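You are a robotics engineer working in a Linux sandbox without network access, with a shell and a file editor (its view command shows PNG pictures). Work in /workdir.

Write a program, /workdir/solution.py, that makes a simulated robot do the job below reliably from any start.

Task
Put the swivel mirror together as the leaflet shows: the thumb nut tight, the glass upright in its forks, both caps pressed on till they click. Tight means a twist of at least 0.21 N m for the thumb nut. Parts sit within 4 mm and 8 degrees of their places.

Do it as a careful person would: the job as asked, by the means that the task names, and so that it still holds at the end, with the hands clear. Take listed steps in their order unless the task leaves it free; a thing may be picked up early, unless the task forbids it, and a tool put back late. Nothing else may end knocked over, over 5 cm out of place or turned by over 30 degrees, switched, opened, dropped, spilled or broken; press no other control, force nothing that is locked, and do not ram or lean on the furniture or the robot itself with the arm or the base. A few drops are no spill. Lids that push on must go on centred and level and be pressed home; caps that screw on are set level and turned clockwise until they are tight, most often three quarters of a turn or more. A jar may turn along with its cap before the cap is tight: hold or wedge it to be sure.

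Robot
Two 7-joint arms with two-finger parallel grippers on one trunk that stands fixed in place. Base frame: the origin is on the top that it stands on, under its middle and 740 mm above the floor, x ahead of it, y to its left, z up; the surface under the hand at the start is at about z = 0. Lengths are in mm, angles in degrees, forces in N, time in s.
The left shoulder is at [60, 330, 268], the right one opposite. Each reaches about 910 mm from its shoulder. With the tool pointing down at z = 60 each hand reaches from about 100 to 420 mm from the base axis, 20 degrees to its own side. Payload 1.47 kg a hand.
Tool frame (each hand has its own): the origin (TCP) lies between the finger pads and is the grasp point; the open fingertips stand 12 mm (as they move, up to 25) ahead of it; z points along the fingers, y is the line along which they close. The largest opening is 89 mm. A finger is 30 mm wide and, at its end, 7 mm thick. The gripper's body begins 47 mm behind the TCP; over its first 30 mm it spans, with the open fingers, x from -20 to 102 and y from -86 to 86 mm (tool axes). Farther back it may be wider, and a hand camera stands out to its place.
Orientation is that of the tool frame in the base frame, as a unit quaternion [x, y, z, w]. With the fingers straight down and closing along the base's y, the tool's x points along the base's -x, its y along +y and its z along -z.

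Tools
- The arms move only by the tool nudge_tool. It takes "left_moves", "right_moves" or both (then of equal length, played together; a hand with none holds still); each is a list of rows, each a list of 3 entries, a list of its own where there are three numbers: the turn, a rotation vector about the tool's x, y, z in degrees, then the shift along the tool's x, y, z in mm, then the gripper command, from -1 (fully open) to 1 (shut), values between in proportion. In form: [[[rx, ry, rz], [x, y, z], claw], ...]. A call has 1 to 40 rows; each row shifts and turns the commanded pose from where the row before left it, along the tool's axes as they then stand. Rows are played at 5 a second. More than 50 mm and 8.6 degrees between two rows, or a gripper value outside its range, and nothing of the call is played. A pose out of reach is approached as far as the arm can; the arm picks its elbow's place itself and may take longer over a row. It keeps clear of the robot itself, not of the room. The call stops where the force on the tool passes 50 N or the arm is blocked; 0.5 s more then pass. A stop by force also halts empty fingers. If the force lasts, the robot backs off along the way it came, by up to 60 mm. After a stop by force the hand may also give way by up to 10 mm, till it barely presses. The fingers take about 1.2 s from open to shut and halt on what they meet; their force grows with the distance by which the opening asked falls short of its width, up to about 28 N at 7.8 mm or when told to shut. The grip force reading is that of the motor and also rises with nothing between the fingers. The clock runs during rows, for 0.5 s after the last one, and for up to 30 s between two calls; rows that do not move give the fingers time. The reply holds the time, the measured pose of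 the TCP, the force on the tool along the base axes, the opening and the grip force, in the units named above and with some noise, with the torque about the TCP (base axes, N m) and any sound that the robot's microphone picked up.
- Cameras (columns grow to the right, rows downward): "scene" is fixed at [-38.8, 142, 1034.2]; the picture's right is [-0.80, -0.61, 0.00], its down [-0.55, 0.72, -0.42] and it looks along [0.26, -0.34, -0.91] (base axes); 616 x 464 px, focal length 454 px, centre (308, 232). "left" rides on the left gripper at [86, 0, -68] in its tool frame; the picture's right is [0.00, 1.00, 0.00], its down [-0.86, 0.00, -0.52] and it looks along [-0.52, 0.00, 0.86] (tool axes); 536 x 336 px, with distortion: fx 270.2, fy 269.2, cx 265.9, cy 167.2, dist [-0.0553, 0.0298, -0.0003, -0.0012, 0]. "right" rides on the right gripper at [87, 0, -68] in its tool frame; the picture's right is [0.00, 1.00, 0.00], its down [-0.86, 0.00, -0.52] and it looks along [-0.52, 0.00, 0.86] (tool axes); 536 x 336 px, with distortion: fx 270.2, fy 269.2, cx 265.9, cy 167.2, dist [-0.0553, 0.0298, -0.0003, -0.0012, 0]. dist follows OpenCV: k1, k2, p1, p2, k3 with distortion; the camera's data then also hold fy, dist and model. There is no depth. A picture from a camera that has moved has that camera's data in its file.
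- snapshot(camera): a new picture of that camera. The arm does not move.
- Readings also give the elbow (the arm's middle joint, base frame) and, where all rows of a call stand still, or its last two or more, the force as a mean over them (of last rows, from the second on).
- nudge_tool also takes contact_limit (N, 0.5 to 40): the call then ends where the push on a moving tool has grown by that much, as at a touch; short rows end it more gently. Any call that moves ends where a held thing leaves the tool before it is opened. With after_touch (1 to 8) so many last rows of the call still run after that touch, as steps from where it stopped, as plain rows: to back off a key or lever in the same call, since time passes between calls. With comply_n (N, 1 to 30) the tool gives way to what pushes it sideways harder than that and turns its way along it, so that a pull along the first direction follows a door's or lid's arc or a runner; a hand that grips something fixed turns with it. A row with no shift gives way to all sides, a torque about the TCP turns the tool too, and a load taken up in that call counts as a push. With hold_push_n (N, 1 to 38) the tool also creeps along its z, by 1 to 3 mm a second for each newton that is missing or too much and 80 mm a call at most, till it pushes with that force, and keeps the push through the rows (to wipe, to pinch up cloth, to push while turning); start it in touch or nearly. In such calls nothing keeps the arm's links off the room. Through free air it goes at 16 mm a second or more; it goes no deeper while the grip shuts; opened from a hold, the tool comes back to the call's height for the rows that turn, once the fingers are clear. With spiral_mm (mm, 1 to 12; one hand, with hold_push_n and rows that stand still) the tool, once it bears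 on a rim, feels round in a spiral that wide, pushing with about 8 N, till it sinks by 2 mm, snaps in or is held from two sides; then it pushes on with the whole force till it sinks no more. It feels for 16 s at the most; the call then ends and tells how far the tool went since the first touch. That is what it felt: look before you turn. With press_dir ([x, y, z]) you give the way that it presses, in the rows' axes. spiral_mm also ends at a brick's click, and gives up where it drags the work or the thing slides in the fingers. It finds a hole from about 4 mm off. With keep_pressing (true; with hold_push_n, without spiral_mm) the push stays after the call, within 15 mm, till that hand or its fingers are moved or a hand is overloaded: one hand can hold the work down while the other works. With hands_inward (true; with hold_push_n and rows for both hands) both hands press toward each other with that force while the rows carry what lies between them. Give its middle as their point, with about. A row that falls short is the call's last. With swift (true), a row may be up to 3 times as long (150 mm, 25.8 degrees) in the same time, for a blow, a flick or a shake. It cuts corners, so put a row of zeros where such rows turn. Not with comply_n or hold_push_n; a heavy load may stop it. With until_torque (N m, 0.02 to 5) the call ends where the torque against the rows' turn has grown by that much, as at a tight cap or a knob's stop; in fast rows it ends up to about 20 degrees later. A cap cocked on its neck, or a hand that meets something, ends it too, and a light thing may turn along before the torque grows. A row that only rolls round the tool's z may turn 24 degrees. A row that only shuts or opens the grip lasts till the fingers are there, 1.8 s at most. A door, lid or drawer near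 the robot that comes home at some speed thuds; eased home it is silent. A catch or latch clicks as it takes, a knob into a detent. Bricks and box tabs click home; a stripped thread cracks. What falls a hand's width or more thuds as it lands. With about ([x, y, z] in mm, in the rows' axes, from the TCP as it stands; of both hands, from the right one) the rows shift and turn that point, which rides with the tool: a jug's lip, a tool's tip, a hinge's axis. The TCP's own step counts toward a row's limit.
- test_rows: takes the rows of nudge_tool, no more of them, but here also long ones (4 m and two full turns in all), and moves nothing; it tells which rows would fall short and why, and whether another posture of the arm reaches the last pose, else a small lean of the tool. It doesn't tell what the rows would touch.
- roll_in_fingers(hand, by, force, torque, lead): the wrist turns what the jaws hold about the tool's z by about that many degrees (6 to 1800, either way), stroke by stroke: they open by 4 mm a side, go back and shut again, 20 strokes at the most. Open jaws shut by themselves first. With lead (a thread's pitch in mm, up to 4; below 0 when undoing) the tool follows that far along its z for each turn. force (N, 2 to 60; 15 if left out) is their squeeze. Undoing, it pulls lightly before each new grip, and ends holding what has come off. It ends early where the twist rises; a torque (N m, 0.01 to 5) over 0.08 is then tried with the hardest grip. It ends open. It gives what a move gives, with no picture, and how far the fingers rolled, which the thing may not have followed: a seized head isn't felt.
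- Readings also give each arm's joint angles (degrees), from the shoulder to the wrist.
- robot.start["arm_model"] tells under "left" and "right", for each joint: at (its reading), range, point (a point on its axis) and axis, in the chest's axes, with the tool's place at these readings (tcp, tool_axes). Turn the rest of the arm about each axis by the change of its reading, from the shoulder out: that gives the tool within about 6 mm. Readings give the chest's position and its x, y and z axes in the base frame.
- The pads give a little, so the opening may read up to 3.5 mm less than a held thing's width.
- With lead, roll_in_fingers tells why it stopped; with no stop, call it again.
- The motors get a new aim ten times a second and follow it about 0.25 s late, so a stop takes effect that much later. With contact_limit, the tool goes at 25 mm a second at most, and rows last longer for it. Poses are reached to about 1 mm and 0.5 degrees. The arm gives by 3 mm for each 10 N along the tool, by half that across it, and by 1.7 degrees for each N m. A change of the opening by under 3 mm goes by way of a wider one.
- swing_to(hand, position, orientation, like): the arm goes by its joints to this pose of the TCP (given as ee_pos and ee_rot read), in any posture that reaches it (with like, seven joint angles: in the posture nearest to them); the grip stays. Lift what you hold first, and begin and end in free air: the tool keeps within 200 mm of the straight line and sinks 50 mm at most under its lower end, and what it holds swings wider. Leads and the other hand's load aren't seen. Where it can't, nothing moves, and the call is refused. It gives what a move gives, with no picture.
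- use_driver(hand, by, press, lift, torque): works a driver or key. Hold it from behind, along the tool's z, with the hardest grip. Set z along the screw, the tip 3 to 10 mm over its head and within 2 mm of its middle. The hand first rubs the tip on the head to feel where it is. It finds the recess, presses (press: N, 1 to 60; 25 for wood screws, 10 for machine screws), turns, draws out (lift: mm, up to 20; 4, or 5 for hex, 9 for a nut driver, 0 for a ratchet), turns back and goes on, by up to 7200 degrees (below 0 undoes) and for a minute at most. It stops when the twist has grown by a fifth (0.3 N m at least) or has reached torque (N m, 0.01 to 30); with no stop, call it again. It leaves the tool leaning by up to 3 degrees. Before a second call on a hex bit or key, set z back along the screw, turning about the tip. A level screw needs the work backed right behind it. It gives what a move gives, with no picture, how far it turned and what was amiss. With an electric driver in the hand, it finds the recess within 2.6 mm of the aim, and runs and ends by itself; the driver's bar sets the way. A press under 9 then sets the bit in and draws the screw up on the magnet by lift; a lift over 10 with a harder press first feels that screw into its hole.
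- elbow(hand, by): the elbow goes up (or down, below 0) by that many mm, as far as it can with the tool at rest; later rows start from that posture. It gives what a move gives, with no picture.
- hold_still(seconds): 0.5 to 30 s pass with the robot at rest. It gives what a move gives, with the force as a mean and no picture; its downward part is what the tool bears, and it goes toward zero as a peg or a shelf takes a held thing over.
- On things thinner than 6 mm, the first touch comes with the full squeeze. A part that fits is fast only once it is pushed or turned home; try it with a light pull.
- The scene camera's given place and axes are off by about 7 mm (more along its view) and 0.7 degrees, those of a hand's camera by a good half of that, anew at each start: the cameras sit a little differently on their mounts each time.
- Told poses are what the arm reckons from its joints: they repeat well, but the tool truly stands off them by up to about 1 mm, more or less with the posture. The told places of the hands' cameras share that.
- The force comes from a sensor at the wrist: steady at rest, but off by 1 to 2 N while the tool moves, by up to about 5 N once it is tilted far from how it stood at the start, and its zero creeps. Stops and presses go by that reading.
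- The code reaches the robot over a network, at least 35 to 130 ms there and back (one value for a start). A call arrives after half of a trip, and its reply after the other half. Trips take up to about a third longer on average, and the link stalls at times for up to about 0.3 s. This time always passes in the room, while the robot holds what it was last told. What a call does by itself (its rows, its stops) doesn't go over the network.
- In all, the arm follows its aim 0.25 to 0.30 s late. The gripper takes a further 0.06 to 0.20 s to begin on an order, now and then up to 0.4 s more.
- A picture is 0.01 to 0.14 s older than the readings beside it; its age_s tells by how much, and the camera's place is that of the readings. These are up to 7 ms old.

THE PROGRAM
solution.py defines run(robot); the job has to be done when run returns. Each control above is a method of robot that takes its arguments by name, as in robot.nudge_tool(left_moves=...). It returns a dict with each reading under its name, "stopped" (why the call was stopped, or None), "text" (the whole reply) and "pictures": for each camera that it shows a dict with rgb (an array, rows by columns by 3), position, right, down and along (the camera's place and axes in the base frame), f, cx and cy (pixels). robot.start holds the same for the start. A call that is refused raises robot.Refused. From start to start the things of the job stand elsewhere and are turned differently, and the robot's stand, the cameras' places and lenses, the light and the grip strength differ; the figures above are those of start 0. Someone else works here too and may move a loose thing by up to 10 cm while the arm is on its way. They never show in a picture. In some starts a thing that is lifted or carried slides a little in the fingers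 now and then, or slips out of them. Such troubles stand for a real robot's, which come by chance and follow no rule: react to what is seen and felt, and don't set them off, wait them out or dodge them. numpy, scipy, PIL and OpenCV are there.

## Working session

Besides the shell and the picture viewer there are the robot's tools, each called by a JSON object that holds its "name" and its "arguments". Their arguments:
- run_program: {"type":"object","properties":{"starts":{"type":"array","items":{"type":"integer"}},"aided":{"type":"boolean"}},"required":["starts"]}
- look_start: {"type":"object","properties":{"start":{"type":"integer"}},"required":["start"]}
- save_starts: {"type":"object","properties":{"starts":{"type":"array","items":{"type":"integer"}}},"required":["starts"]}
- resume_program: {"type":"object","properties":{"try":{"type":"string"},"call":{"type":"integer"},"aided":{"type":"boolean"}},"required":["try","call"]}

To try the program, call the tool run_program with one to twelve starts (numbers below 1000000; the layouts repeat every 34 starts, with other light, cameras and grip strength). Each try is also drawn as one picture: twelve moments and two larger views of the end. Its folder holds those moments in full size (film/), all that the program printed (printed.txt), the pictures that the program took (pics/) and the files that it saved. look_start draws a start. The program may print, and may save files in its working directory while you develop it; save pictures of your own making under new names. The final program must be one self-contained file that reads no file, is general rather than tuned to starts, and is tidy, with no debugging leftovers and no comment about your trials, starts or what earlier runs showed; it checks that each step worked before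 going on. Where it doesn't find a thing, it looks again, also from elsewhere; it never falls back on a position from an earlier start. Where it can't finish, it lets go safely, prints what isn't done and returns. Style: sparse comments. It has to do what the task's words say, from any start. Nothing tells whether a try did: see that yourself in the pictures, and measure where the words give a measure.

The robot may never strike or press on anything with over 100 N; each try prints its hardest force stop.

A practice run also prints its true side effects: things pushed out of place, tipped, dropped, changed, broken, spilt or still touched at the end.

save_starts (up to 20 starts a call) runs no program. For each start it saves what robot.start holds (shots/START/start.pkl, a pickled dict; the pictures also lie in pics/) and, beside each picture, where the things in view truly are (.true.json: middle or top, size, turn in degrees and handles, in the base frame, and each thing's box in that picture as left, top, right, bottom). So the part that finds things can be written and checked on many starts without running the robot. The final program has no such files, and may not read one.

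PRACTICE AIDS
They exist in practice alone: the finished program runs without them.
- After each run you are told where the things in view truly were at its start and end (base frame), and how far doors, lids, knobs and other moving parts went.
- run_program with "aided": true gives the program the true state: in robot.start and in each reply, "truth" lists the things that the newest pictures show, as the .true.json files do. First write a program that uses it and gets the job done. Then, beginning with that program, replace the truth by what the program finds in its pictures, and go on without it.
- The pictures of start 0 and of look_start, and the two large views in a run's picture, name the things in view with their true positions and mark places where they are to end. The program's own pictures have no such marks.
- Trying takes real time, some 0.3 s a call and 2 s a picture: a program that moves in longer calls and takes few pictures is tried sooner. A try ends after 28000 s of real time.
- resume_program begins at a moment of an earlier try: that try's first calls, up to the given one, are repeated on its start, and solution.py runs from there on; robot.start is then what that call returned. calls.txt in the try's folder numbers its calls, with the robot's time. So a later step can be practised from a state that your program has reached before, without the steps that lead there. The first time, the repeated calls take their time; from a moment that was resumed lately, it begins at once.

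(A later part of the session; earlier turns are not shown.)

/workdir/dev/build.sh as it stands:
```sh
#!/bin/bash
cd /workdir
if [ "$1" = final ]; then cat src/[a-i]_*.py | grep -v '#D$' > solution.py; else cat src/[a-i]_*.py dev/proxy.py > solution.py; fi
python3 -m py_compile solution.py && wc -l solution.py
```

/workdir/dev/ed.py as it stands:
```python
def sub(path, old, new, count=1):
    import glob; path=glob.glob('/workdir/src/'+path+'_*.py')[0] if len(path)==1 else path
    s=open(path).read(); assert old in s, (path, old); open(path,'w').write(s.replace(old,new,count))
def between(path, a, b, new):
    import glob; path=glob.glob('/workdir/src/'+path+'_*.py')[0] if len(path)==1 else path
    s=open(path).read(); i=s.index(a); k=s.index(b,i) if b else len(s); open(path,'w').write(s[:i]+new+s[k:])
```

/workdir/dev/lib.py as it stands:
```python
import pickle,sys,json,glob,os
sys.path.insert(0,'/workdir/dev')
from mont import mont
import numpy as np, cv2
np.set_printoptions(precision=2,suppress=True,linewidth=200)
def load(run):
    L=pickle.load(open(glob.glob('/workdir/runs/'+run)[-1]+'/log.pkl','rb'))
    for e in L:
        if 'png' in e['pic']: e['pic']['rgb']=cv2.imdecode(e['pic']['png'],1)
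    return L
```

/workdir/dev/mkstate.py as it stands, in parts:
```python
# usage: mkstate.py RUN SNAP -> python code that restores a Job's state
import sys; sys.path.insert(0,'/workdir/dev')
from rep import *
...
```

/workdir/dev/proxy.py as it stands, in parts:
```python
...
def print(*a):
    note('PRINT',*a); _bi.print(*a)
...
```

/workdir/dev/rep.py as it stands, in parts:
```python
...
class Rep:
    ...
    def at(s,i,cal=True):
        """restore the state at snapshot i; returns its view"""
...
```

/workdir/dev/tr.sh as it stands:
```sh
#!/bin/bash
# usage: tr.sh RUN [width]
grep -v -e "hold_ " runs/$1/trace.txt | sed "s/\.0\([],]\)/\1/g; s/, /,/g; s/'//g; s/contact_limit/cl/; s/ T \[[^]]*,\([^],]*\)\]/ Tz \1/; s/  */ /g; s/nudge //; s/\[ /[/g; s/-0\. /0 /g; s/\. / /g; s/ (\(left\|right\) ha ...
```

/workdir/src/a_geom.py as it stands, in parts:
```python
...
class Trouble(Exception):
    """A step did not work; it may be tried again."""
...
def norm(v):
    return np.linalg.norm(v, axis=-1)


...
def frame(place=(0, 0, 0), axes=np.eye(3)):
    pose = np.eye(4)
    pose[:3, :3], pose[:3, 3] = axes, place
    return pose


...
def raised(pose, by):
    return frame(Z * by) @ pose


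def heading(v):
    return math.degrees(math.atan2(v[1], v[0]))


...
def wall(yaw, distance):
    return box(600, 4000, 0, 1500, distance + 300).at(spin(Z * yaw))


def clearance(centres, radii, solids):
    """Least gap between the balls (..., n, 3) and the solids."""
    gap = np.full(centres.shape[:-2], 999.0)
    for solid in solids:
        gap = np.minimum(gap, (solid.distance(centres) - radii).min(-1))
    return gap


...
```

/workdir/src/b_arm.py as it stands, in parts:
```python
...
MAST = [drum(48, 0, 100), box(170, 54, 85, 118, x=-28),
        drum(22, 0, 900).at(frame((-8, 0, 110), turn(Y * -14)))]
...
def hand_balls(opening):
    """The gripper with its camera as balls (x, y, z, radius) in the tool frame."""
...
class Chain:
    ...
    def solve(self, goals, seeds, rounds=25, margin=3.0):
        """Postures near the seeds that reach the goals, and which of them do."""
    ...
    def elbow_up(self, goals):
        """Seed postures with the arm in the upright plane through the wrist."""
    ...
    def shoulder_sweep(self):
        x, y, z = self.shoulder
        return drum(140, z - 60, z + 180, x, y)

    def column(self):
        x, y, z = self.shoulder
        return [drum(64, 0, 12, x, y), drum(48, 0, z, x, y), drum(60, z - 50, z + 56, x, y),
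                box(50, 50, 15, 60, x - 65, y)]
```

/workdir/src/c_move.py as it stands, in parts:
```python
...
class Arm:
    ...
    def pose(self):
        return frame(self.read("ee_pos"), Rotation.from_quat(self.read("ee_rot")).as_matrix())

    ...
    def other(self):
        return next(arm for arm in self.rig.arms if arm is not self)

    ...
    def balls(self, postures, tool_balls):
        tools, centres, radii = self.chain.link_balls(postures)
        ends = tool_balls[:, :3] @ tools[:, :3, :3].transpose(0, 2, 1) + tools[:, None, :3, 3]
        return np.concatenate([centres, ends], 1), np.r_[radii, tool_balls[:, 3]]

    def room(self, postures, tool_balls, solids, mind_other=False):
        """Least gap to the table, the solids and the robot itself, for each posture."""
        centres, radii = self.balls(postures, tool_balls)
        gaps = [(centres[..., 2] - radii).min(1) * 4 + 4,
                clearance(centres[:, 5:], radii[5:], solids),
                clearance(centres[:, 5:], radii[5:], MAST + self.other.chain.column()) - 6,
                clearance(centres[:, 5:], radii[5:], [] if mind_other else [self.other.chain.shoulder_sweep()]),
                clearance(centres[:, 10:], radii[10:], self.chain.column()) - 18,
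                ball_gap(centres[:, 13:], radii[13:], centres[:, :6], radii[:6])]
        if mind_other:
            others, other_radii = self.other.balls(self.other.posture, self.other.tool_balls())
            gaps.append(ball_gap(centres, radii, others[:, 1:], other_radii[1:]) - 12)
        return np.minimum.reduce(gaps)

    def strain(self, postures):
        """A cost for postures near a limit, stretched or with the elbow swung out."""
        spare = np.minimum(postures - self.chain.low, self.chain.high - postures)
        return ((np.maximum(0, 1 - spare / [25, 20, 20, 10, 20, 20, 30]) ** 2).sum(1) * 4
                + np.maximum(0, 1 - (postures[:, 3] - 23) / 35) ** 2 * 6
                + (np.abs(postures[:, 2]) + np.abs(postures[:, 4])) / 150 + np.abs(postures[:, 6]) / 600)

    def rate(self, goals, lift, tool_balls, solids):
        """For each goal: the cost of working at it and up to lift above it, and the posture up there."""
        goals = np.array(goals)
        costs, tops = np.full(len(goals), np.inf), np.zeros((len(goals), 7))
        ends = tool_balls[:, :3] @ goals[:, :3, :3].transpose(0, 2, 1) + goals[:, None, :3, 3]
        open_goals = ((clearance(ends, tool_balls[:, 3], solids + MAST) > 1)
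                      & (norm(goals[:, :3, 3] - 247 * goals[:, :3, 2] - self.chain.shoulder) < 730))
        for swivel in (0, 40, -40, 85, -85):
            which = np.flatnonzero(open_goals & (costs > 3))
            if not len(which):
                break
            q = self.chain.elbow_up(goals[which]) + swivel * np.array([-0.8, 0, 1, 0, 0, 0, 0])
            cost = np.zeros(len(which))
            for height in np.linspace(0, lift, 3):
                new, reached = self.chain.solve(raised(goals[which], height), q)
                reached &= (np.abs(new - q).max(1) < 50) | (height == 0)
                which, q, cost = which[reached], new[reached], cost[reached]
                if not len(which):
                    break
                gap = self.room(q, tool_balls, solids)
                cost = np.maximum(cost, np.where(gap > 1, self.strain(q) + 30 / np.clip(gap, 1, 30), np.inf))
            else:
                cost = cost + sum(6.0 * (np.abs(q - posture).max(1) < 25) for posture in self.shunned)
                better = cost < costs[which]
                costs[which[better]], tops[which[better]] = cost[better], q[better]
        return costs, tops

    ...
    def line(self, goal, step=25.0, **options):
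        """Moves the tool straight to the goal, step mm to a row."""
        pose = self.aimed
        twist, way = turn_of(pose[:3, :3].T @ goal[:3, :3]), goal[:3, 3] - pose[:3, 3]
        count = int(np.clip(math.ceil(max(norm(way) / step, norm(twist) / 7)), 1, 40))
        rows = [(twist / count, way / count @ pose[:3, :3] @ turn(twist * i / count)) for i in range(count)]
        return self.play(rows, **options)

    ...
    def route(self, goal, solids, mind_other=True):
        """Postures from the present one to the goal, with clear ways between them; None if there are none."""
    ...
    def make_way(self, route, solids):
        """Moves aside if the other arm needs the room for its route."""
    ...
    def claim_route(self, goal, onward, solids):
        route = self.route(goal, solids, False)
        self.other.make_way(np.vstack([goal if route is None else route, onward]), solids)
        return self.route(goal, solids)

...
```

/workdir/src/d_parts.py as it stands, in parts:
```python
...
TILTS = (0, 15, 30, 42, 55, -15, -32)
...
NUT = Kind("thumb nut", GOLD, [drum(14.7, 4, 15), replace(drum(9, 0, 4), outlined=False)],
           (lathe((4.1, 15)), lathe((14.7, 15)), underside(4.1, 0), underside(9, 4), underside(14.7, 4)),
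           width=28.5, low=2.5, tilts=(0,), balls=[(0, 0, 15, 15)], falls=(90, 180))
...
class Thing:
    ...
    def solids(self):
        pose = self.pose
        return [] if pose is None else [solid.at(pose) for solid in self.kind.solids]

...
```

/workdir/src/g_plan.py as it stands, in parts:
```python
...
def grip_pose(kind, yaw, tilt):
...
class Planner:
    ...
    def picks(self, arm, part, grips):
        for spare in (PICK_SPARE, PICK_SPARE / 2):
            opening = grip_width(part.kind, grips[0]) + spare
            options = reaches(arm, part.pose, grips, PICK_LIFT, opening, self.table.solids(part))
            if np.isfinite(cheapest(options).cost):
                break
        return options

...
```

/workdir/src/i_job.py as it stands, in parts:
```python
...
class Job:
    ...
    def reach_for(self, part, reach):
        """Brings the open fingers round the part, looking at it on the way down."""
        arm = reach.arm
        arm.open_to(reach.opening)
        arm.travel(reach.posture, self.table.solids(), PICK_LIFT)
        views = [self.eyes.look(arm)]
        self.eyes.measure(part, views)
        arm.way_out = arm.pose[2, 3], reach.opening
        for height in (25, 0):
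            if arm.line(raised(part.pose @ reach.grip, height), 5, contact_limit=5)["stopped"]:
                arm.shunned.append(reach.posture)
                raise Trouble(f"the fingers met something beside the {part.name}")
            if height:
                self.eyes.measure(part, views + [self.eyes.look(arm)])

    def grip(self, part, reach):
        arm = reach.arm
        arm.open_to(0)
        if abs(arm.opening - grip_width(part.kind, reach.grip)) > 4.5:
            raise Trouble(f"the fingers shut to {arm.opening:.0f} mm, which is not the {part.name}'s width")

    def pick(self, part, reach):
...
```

```bash
cd /workdir && export OMP_NUM_THREADS=1; python3 dev/t11.py "[19]"; cat > dev/t28.py <<'EOF'
from rep import *
r=Rep('024_start155'); r.at(33); tb=r.tb; pl=r.j.planner; nut=tb.nut
print(nut.pose[:3,3], [a.chain.shoulder for a in r.rig.arms])
r.at(9); 
r.at(33)
tb.wall=[wall(0,744)]
for arm in r.rig.arms:
  for tilt in TILTS:
    grips=[grip_pose(NUT,y,tilt) for y in NUT.yaws]
    o=pl.picks(arm,nut,grips)
    print(arm.name,tilt,[(round(heading((nut.pose@x.grip)[:3,0])),round(x.cost)) for x in o if np.isfinite(x.cost)])
arm=r.rig.arms[1]
for tilt in (0,15,30,42,55):
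  for yaw in (90,110,130):
    g=frame(nut.pose[:3,3])@grip_pose(NUT,yaw,tilt)
    for h in (0,60):
        G=raised(g,h)[None]; q,ok=arm.chain.solve(G,arm.chain.elbow_up(G))
        c,rr=arm.balls(q,hand_balls(38))
        print(tilt,yaw,h,ok,q[0].round(),'solids',clearance(c[:,5:],rr[5:],tb.solids(nut)).round(),'mast',clearance(c[:,5:],rr[5:],MAST).round(),'col',clearance(c[:,5:],rr[5:],arm.other.chain.column()).round(),'sweep',clearance(c[:,5:],rr[5:],[arm.other.chain.shoulder_sweep()]).round())
EOF
python3 dev/t28.py
```

```text
19 thum:l55/40 relay[ 330. -130.] n 47 q1 168 t29
[146.17 264.39   0.23] [array([ 60.1, 329.9, 268.1]), array([  60.1, -330.1,  268.1])]
left 0 []
left 15 []
left 30 []
left 42 []
left 55 [(96, 17)]
left -15 []
left -32 []
right 0 []
right 15 []
right 30 []
right 42 []
right 55 []
right -15 []
right -32 []
0 90 0 [ True] [82. 40.  0. 95.  0. 45. -8.] solids [38.] mast [126.] col [-2.] sweep [-82.]
0 90 60 [ True] [82. 34.  0. 94.  0. 52. -8.] solids [49.] mast [132.] col [1.] sweep [-82.]
0 110 0 [ True] [ 82.  40.   0.  95.   0.  45. -28.] solids [45.] mast [126.] col [-12.] sweep [-82.]
0 110 60 [ True] [ 82.  34.  -0.  94.   0.  52. -28.] solids [55.] mast [132.] col [-12.] sweep [-82.]
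0 130 0 [ True] [ 82.  40.  -0.  95.   0.  45. -48.] solids [53.] mast [126.] col [-45.] sweep [-82.]
0 130 60 [ True] [ 82.  34.  -0.  94.   0.  52. -48.] solids [66.] mast [132.] col [-45.] sweep [-82.]
15 90 0 [ True] [ 79.  33.   2. 112.   3.  20. -12.] solids [38.] mast [124.] col [13.] sweep [-38.]
15 90 60 [ True] [ 80.  26.   2. 112.   3.  28. -11.] solids [49.] mast [130.] col [15.] sweep [-50.]
15 110 0 [ True] [ 74.  34.   7. 110.  10.  24. -39.] solids [33.] mast [139.] col [-9.] sweep [-30.]
15 110 60 [ True] [ 75.  27.   5. 110.  10.  31. -38.] solids [49.] mast [144.] col [-9.] sweep [-43.]
15 130 0 [ True] [ 71.  35.   9. 106.  13.  30. -63.] solids [39.] mast [154.] col [-28.] sweep [-25.]
15 130 60 [ True] [ 72.  29.   8. 106.  13.  37. -62.] solids [56.] mast [158.] col [-28.] sweep [-39.]
30 90 0 [ True] [ 71.  33.  12. 123.  10.  -5. -21.] solids [41.] mast [73.] col [13.] sweep [4.]
30 90 60 [ True] [ 73.  24.  10. 124.  13.   3. -22.] solids [49.] mast [96.] col [9.] sweep [-23.]
30 110 0 [ True] [ 58.  35.  25. 119.  32.   4. -65.] solids [28.] mast [102.] col [6.] sweep [17.]
30 110 60 [ True] [ 63.  25.  19. 120.  34.  13. -63.] solids [43.] mast [133.] col [-2.] sweep [-23.]
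30 130 0 [ True] [ 57.  36.  23. 112.  35.  20. -88.] solids [23.] mast [139.] col [-2.] sweep [22.]
30 130 60 [ True] [ 60.  27.  18. 113.  36.  28. -85.] solids [41.] mast [173.] col [-8.] sweep [-23.]
42 90 0 [ True] [ 59.  38.  24. 130.   6. -26. -24.] solids [15.] mast [24.] col [16.] sweep [33.]
42 90 60 [ True] [ 56.  28.  27. 132.   7. -19. -23.] solids [50.] mast [70.] col [19.] sweep [-27.]
42 110 0 [ True] [  31.   50.   57.  120.   55.  -13. -105.] solids [26.] mast [62.] col [18.] sweep [33.]
42 110 60 [ True] [  44.   30.   41.  120.   74.    3. -108.] solids [35.] mast [109.] col [16.] sweep [-27.]
42 130 0 [ True] [  45.   39.   33.  114.   57.   19. -115.] solids [10.] mast [120.] col [24.] sweep [33.]
42 130 60 [ True] [  51.   28.   26.  115.   58.   27. -109.] solids [25.] mast [157.] col [15.] sweep [-27.]
55 90 0 [ True] [ 57.  47.  22. 131.  -6. -48. -19.] solids [1.] mast [-5.] col [19.] sweep [34.]
55 90 60 [ True] [ 57.  34.  21. 136.  -8. -41. -12.] solids [12.] mast [28.] col [30.] sweep [-26.]
55 110 0 [ True] [  48.   37.   29.  116.  124.   22. -163.] solids [11.] mast [90.] col [22.] sweep [34.]
55 110 60 [ True] [  49.   27.   30.  120.  116.   21. -149.] solids [26.] mast [114.] col [34.] sweep [-26.]
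55 130 0 [ True] [  39.   43.   35.  113.   78.   27. -140.] solids [-14.] mast [121.] col [28.] sweep [34.]
55 130 60 [ True] [  45.   31.   28.  116.   79.   34. -132.] solids [11.] mast [149.] col [40.] sweep [-26.]
```

```bash
cd /workdir && cat > /tmp/e4.py <<'EOF'
import sys; sys.path.insert(0,'/workdir/dev')
from ed import *
sub('c','''                clearance(centres[:, 5:], radii[5:], [] if mind_other else [self.other.chain.shoulder_sweep()]),
''','')
sub('c','''                cost = np.maximum(cost, np.where(gap > 1, self.strain(q) + 30 / np.clip(gap, 1, 30), np.inf))
''','''                crowds = clearance(*self.balls(q, tool_balls), [self.other.chain.shoulder_sweep()]) < 5
                effort = self.strain(q) + 30 / np.clip(gap, 1, 30) + 7 * crowds
                cost = np.maximum(cost, np.where(gap > 1, effort, np.inf))
''')
sub('c','route = self.route(goal, solids, False)','route = self.route(goal, solids + [self.other.chain.shoulder_sweep()], False)')
sub('i','''            if arm.line(raised(part.pose @ reach.grip, height), 5, contact_limit=5)["stopped"]:
                arm.shunned.append(reach.posture)
                raise Trouble(f"the fingers met something beside the {part.name}")
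''','''            goal = raised(part.pose @ reach.grip, height)
            if arm.line(goal, 5, contact_limit=5)["stopped"] or norm((arm.pose - goal)[:3, 3]) > 4:
                arm.shunned.append(reach.posture)
                raise Trouble(f"the fingers didn't get round the {part.name}")
''')
sub('i','''> 4.5:
            raise Trouble(f"the fingers shut''','''> 4.5:
            arm.shunned.append(reach.posture)
            raise Trouble(f"the fingers shut''')
EOF
python3 /tmp/e4.py; export OMP_NUM_THREADS=1; python3 dev/t28.py | head -16; (python3 dev/t11.py "range(0,34,2)" > /tmp/a.txt & python3 dev/t11.py "range(1,34,2)" > /tmp/b.txt; wait); sort -n /tmp/a.txt /tmp/b.txt
```

```text
[146.17 264.39   0.23] [array([ 60.1, 329.9, 268.1]), array([  60.1, -330.1,  268.1])]
left 0 []
left 15 []
left 30 []
left 42 []
left 55 [(96, 17)]
left -15 []
left -32 []
right 0 []
right 15 [(81, 18), (96, 25), (-159, 18)]
right 30 [(-144, 15), (66, 31), (81, 14), (-159, 15)]
right 42 [(66, 11), (81, 9), (96, 10), (111, 11), (126, 11)]
right 55 [(66, 11), (111, 10)]
right -15 [(-99, 19), (-84, 16), (21, 18)]
right -32 [(-114, 19), (-99, 14), (-84, 9), (-69, 9), (21, 14), (36, 13)]
0 90 0 [ True] [82. 40.  0. 95.  0. 45. -8.] solids [38.] mast [126.] col [-2.] sweep [-82.]
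Still running in the background as job /tmp/bash_jobs.1000/d294b21818ef (pid 10325).
```

```bash
sleep 60; sort -n /tmp/a.txt /tmp/b.txt
```

```text
0 thum:r0/11 post:r30/6 post:r-15/5 cap:r-15/8 n 43 q1 90 t34
1 slee:r30/7 thum:r42/17 relay[290.  70.] post:l15/4 cap:r55/18 relay[450.  70.] n 51 q1 97 t47
2 cap:r15/7 n 43 q1 95 t22
3 cros:r-15/7 post:r30/6 post:r-15/5 n 47 q1 71 t36
4 post:r42/8 post:r30/6 cap:r-32/19 relay[410. -10.] n 41 q1 94 t74
5 cros:l-15/7 n 42 q1 70 t26
6 n 33 q1 76 t14
7 glas:r30/6 n 43 q1 141 t26
8 n 33 q1 80 t17
9 slee:l15/5 thum:l-15/15 relay[330. 430.] n 35 q1 54 t18
10 glas:l15/5 cap:r15/6 n 51 q1 147 t25
11 cros:l-15/7 thum:r0/12 n 42 q1 88 t20
12 thum:l0/11 FAIL-pick thum:l0/11 FAIL-pick thum:l0/11 FAIL-pick thum:l0/11 FAIL-pick thum:l0/11 n 41 q1 102 t63
13 glas:l30/5 cap:l15/9 n 39 q1 51 t18
14 slee:l-15/6 cap:l0/11 n 44 q1 149 t25
15 slee:l-15/6 post:r15/4 post:r-15/5 n 35 q1 87 t30
16 post:l15/3 post:r-15/5 n 42 q1 120 t22
17 slee:r15/5 cros:r15/6 n 41 q1 70 t29
18 post:r15/4 post:r15/4 n 40 q1 70 t21
19 thum:r42/25 FAIL-pick thum:r42/25 FAIL-pick thum:r42/25 FAIL-place thum:r-32/25 FAIL-pick thum:r42/25 FAIL-place FAIL-pick FAIL-pick FAIL-pick FAIL-pick FAIL-pick FAIL-pick FAIL-pick FAIL-pick FAIL-pick FAIL-pick n 55 q1 168 t389
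20 thum:l55/24 relay[490. 430.] n 57 q1 105 t47
22 slee:r15/5 cros:r15/7 n 37 q1 75 t26
24 n 39 q1 75 t19
26 post:r15/4 post:r15/4 cap:r15/5 n 36 q1 71 t6
28 cap:r15/6 n 37 q1 68 t17
30 glas:l15/3 cap:r30/16 relay[ 530. -210.] n 46 q1 59 t27
32 post:r30/5 post:r-15/5 n 41 q1 74 t31
```

```bash
kill -- -$(cat /tmp/bash_jobs.1000/d294b21818ef/pid); cd /workdir; export OMP_NUM_THREADS=1; (timeout 200 python3 dev/t11.py "[12]" v > /tmp/a.txt & timeout 200 python3 dev/t11.py "[19]" v > /tmp/b.txt; wait); tail -8 /tmp/a.txt; tail -8 /tmp/b.txt
```

```text
  make way left 21 [ 15.  -5.   0. 103.  -0.  82.  -0.] 220.19 True 414.20
bar yaws [31.09 31.15 31.28 31.31 31.36 31.28 31.14 31.33 31.24]
  make way right 69 [ 45. -25.  -0. 121.  -0.  84.   0.] 44.64 True 44.65
  make way right 0 [ 45. -25.  -0. 121.  -0.  84.   0.] 44.64 True 44.65
thumb nut pick left from [ 15.  -5.   0. 103.  -0.  82.  -0.] [495. 214. 350.] to [ 81.  27.   0. 106.   0.  48.   0.] [ 144. -223.   86.] other [ 45. -25.  -0. 121.  -0.  84.   0.] room [26.36 21.83] [26.36 21.83] 
 [[ 15.    -5.48   0.   102.99  -0.    82.49  -0.01]
 [ 45.    -5.48   0.   102.99  -0.    82.49   0.15]
 [ 81.36  26.62   0.   105.79   0.    47.59   0.34]]
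  make way left 5 [-120.   -6.   -0.  103.    0.   82.   -0.] 109.66 True 109.66
  make way right 45 [-15. -25.   0. 121.   0.  84.  -0.] 402.19 True 468.35
  make way left 62 [ 30. -34.  -0. 107.  -0. 107.  -0.] 49.49 True 56.95
  make way left 0 [ 30. -34.  -0. 107.  -0. 107.  -0.] 49.49 True 56.95
thumb nut pick right from [-15. -25.   0. 121.   0.  84.  -0.] [ 398. -420.  350.] to [  60.   58.   16.   59.   21.   90. -128.] [151. 265.  90.] other [ 30. -34.  -0. 107.  -0. 107.  -0.] room [171.07  13.35] [171.07  13.35] 
 [[ -15.    -24.72    0.    120.86    0.     83.86   -0.02]
 [  59.96   54.91   16.27   56.08   21.14   94.43 -125.61]
 [  60.21   57.95   15.72   58.65   20.74   89.5  -128.24]]
```

```bash
cd /workdir && cat > /tmp/e5.py <<'EOF'
import sys; sys.path.insert(0,'/workdir/dev')
from ed import *
sub('c','''        route = self.route(goal, solids + [self.other.chain.shoulder_sweep()], False)
        self.other.make_way(np.vstack([goal if route is None else route, onward]), solids)
''','''        routes = (self.route(goal, solids + more, False) for more in ([self.other.chain.shoulder_sweep()], []))
        route = next((route for route in routes if route is not None), goal)
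        self.other.make_way(np.vstack([route, onward]), solids)
''')
sub('c','7 * crowds','10 * crowds')
sub('c','''                cost = cost + sum(6.0 * (np.abs(q - posture).max(1) < 25) for posture in self.shunned)
''','''                for posture, joints in product(self.shunned, (4, 7)):
                    cost += 3 * (np.abs(q - posture)[:, :joints].max(1) < 25)
''')
EOF
python3 /tmp/e5.py; export OMP_NUM_THREADS=1; (timeout 300 python3 dev/t11.py "[12,20]" v > /tmp/a.txt & timeout 300 python3 dev/t11.py "[19]" v > /tmp/b.txt; wait); grep -v "make way" /tmp/a.txt; tail -18 /tmp/b.txt
```

```text
bar yaws [34.09 34.15 34.28 34.31 34.36 34.28 34.14 34.33 34.24]
12 thum:l0/14 n 40 q1 120 t18
bar yaws [46.81 45.72 45.68 45.82 45.85 45.79 47.05 49.17 49.27]
20 thum:l55/24 relay[490. 430.] n 57 q1 105 t44
  make way left 44 [-15. -34.  -0. 107.  -0. 107.  -0.] 153.64 True 156.37
  make way left 5 [-120.   -6.   -0.  103.    0.   82.   -0.] 109.66 True 109.66
  make way right 45 [-15. -25.   0. 121.   0.  84.  -0.] 402.19 True 468.35
  make way left 80 [ 75. -34.  -0. 107.  -0. 107.  -0.] 53.41 True 53.41
  make way left 60 [ 15.   1.  -0.  75.   0. 104.  -0.] 27.44 True 28.34
  make way right 45 [-15. -25.   0. 121.   0.  84.  -0.] 414.75 True 494.53
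19 thum:r42/28 relay[410. 410.] n 49 q1 168 t27
```

```bash
cd /workdir && dev/build.sh; dev/tr.sh 024_start148 200 | grep -B42 -A3 "didnt take" | cut -c1-170; grep PLAN runs/024_start148/trace.txt
```

```text
2134 solution.py
#151 265/449 r pick/reach_for/line {cl: 5} [469.8,-79.6,25.3] F [0.3,0,0.1] Tz -0.01 op 47.90 
#152 267/451 r grip/open_to/stay [469.3,-78.8,25.3] F [0.1,0.1,-0.1] Tz -0.01 op 27.70 
#154 SNAP 31 right fit/pick/note_grip/look
#155 270/457 r back_out/rise/line [469.2,-79.4,86.6] F [0.1,0.1,-0.8] Tz -0.01 op 27.70 
#156 271/459 swing r travel/follow/swing dq 0 q [31,8,0,123,0,49,2] [469.6,-79.2,137.3] F [0.1,-0.1,-0.9] Tz -0.01 op 27.70 
#157 273/462 swing r travel/follow/swing dq 1 q [12,-44,0,161,0,62,12] [305.1,-275.9,179.9] F [0.4,-0.2,-1] Tz 0 op 27.70 
#159 SNAP 32 right fit/deliver/measure_seat/look
 slide thumb nut q 1.04 1.04 [-0.09 0 0 ] -0.00
 seat seen 0.99
 track foot 0.92 0.91 0.92 at [304.55 -275.68 0.22] 0.04 moved [-0.29 -0.1 0.24] -0.00 bare 0.00
 goal [304.55 -275.68 120.22]
#160 277/470 r deliver/start_nut/wind_back [305.2,-275.9,179.8] F [0.1,-0.1,-0.8] Tz -0.01 op 27.70 
#161 278/473 r peck/ease/line {cl: 6} [303.8,-275.3,164.7] F [0.3,0,-0.7] Tz -0.01 op 27.70 
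#162 279/474 r peck/ease/line {cl: 6} [303.1,-276.2,160.5] F [0.3,-0.2,-0.5] Tz -0.01 op 27.70 
#163 279/475 r peck/ease/line {cl: 6} [303.9,-275.3,155.8] F [0.1,0,-0.7] Tz -0.01 op 27.70 
#164 280/477 r peck/ease/line {cl: 6} [303,-275.3,152.9] F [0.2,0.3,-0.7] Tz -0.01 op 27.70 
#165 282/480 r lower/rise/line {cl: 3} [303.6,-275.3,149.1] F [0.1,0,-0.1] Tz -0.01 op 27.70 STOP row 5: touch
 lowered [0.08 0.27 3.12]
#166 283/482 r peck/rise/line [303.1,-275,155.6] F [0.2,-0.2,-0.9] Tz -0.01 op 27.70 
#167 284/484 r peck/ease/line {cl: 6} [303.1,-275.5,164.6] F [0,-0.1,-1] Tz -0.01 op 27.70 
#168 285/485 r peck/ease/line {cl: 6} [303.1,-275.4,160.5] F [0.2,-0.2,-0.8] Tz -0.02 op 27.70 
#169 285/486 r peck/ease/line {cl: 6} [302.1,-274.4,155.8] F [0.5,-0.1,-0.8] Tz -0.01 op 27.70 
#170 286/487 r peck/ease/line {cl: 6} [303.3,-275.4,153.1] F [0.2,-0.2,-1.2] Tz 0 op 27.70 
#171 288/490 r lower/rise/line {cl: 3} [303.7,-275.6,149.1] F [0.9,-0.2,-0.5] Tz -0.01 op 27.70 STOP row 6: touch
 lowered [-0.02 -0.02 3.11]
#172 289/492 r peck/rise/line [303.6,-275.5,155.8] F [0.4,-0.2,-0.9] Tz -0.02 op 27.70 
#173 290/494 r peck/ease/line {cl: 6} [302.4,-275.7,165.1] F [0.3,0,-0.7] Tz -0.01 op 27.70 
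#174 291/495 r peck/ease/line {cl: 6} [303,-276.5,160] F [-0.1,0,-0.8] Tz -0.01 op 27.70 
#175 291/496 r peck/ease/line {cl: 6} [302.7,-275.7,156.1] F [0.2,0,-0.9] Tz -0.01 op 27.70 
#176 292/498 r peck/ease/line {cl: 6} [302.8,-275.9,152.4] F [0,0,-0.8] Tz -0.01 op 27.70 
#177 294/501 r lower/rise/line {cl: 3} [303.5,-275.9,149.3] F [0.6,-0.4,0.6] Tz -0.01 op 27.70 STOP row 5: touch
 lowered [-0.22 -0.21 3.31]
#178 295/503 r peck/rise/line [303.4,-276.4,156.2] F [0.2,-0.1,-0.6] Tz -0.01 op 27.70 
#179 296/505 r peck/ease/line {cl: 6} [303.3,-276.2,164.6] F [0.1,-0.1,-0.9] Tz -0.01 op 27.70 
#180 296/506 r peck/ease/line {cl: 6} [303.2,-277.3,159.6] F [0.2,0.3,-1.3] Tz -0.01 op 27.70 
#181 297/507 r peck/ease/line {cl: 6} [304.2,-277.2,156.6] F [0.1,0,-0.8] Tz -0.02 op 27.70 
#182 298/509 r peck/ease/line {cl: 6} [302.7,-276,153] F [0.2,0,-0.7] Tz -0.01 op 27.70 
#183 300/513 r lower/rise/line {cl: 3} [304.3,-276.3,147] F [3.3,0.7,-1.7] Tz -0.02 op 27.70 STOP row 8: touch
 lowered [0.89 -0.52 1.03]
#184 305/529 r deliver/start_nut/stroke {until_torque: 0.12,comply_n: 1.5} [304.3,-276.4,146.1] F [4,0.6,-1] Tz -0.02 op 27.70 
#185 307/534 r start_nut/resists/line {cl: 3} [303.2,-276.3,151.6] F [0.1,0,-1] Tz -0.02 op 27.70 
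#186 308/536 r start_nut/resists/line [304,-276.1,146.9] F [2.6,0.4,-0.2] Tz 0 op 27.70 
PRINT the thumb nut didnt take the thread
#187 310/539 r back_out/rise/line [303.4,-276.3,179.1] F [0.2,0,-1] Tz -0.02 op 27.70 
#188 313/545 swing r travel/follow/swing dq 1 q [-18,-49,29,160,23,67,-8] [305.6,-275.6,179.8] F [0.1,-0.1,-0.8] Tz -0.01 op 27.70 
#190 SNAP 33 right fit/deliver/measure_seat/look
PLAN dish left 5.79 tilt 42.00 seat [ 304.95 -275.71   18.  ] lean 0.00 0.00
PLAN sleeve right 3.37 tilt -0.00 seat [ 304.64 -275.63   35.7 ] lean 0.00 0.00
PLAN cross bar right 5.37 tilt -0.00 seat [ 304.61 -275.93   95.74] lean 0.00 0.00
PLAN thumb nut right 16.29 tilt 30.00 seat [470. -80.   0.] lean 0.00 0.00
PLAN thumb nut right 3.52 tilt 0.00 seat [ 304.84 -275.58  119.98] lean 0.00 0.00
PLAN post right 2.02 tilt -0.00 seat [ 377.57 -276.77   96.08] lean 0.00 0.00
PLAN post right 2.09 tilt -0.00 seat [ 230.02 -269.69   96.16] lean 0.00 0.00
PLAN glass right 2.13 tilt -0.00 seat [ 303.86 -273.1   134.23] lean 0.00 0.00
PLAN cap right 4.45 tilt 0.00 seat [ 377.41 -276.68  202.67] lean 0.00 0.00
PLAN cap right 4.40 tilt 0.00 seat [ 230.04 -269.8   202.81] lean 0.00 0.00
```

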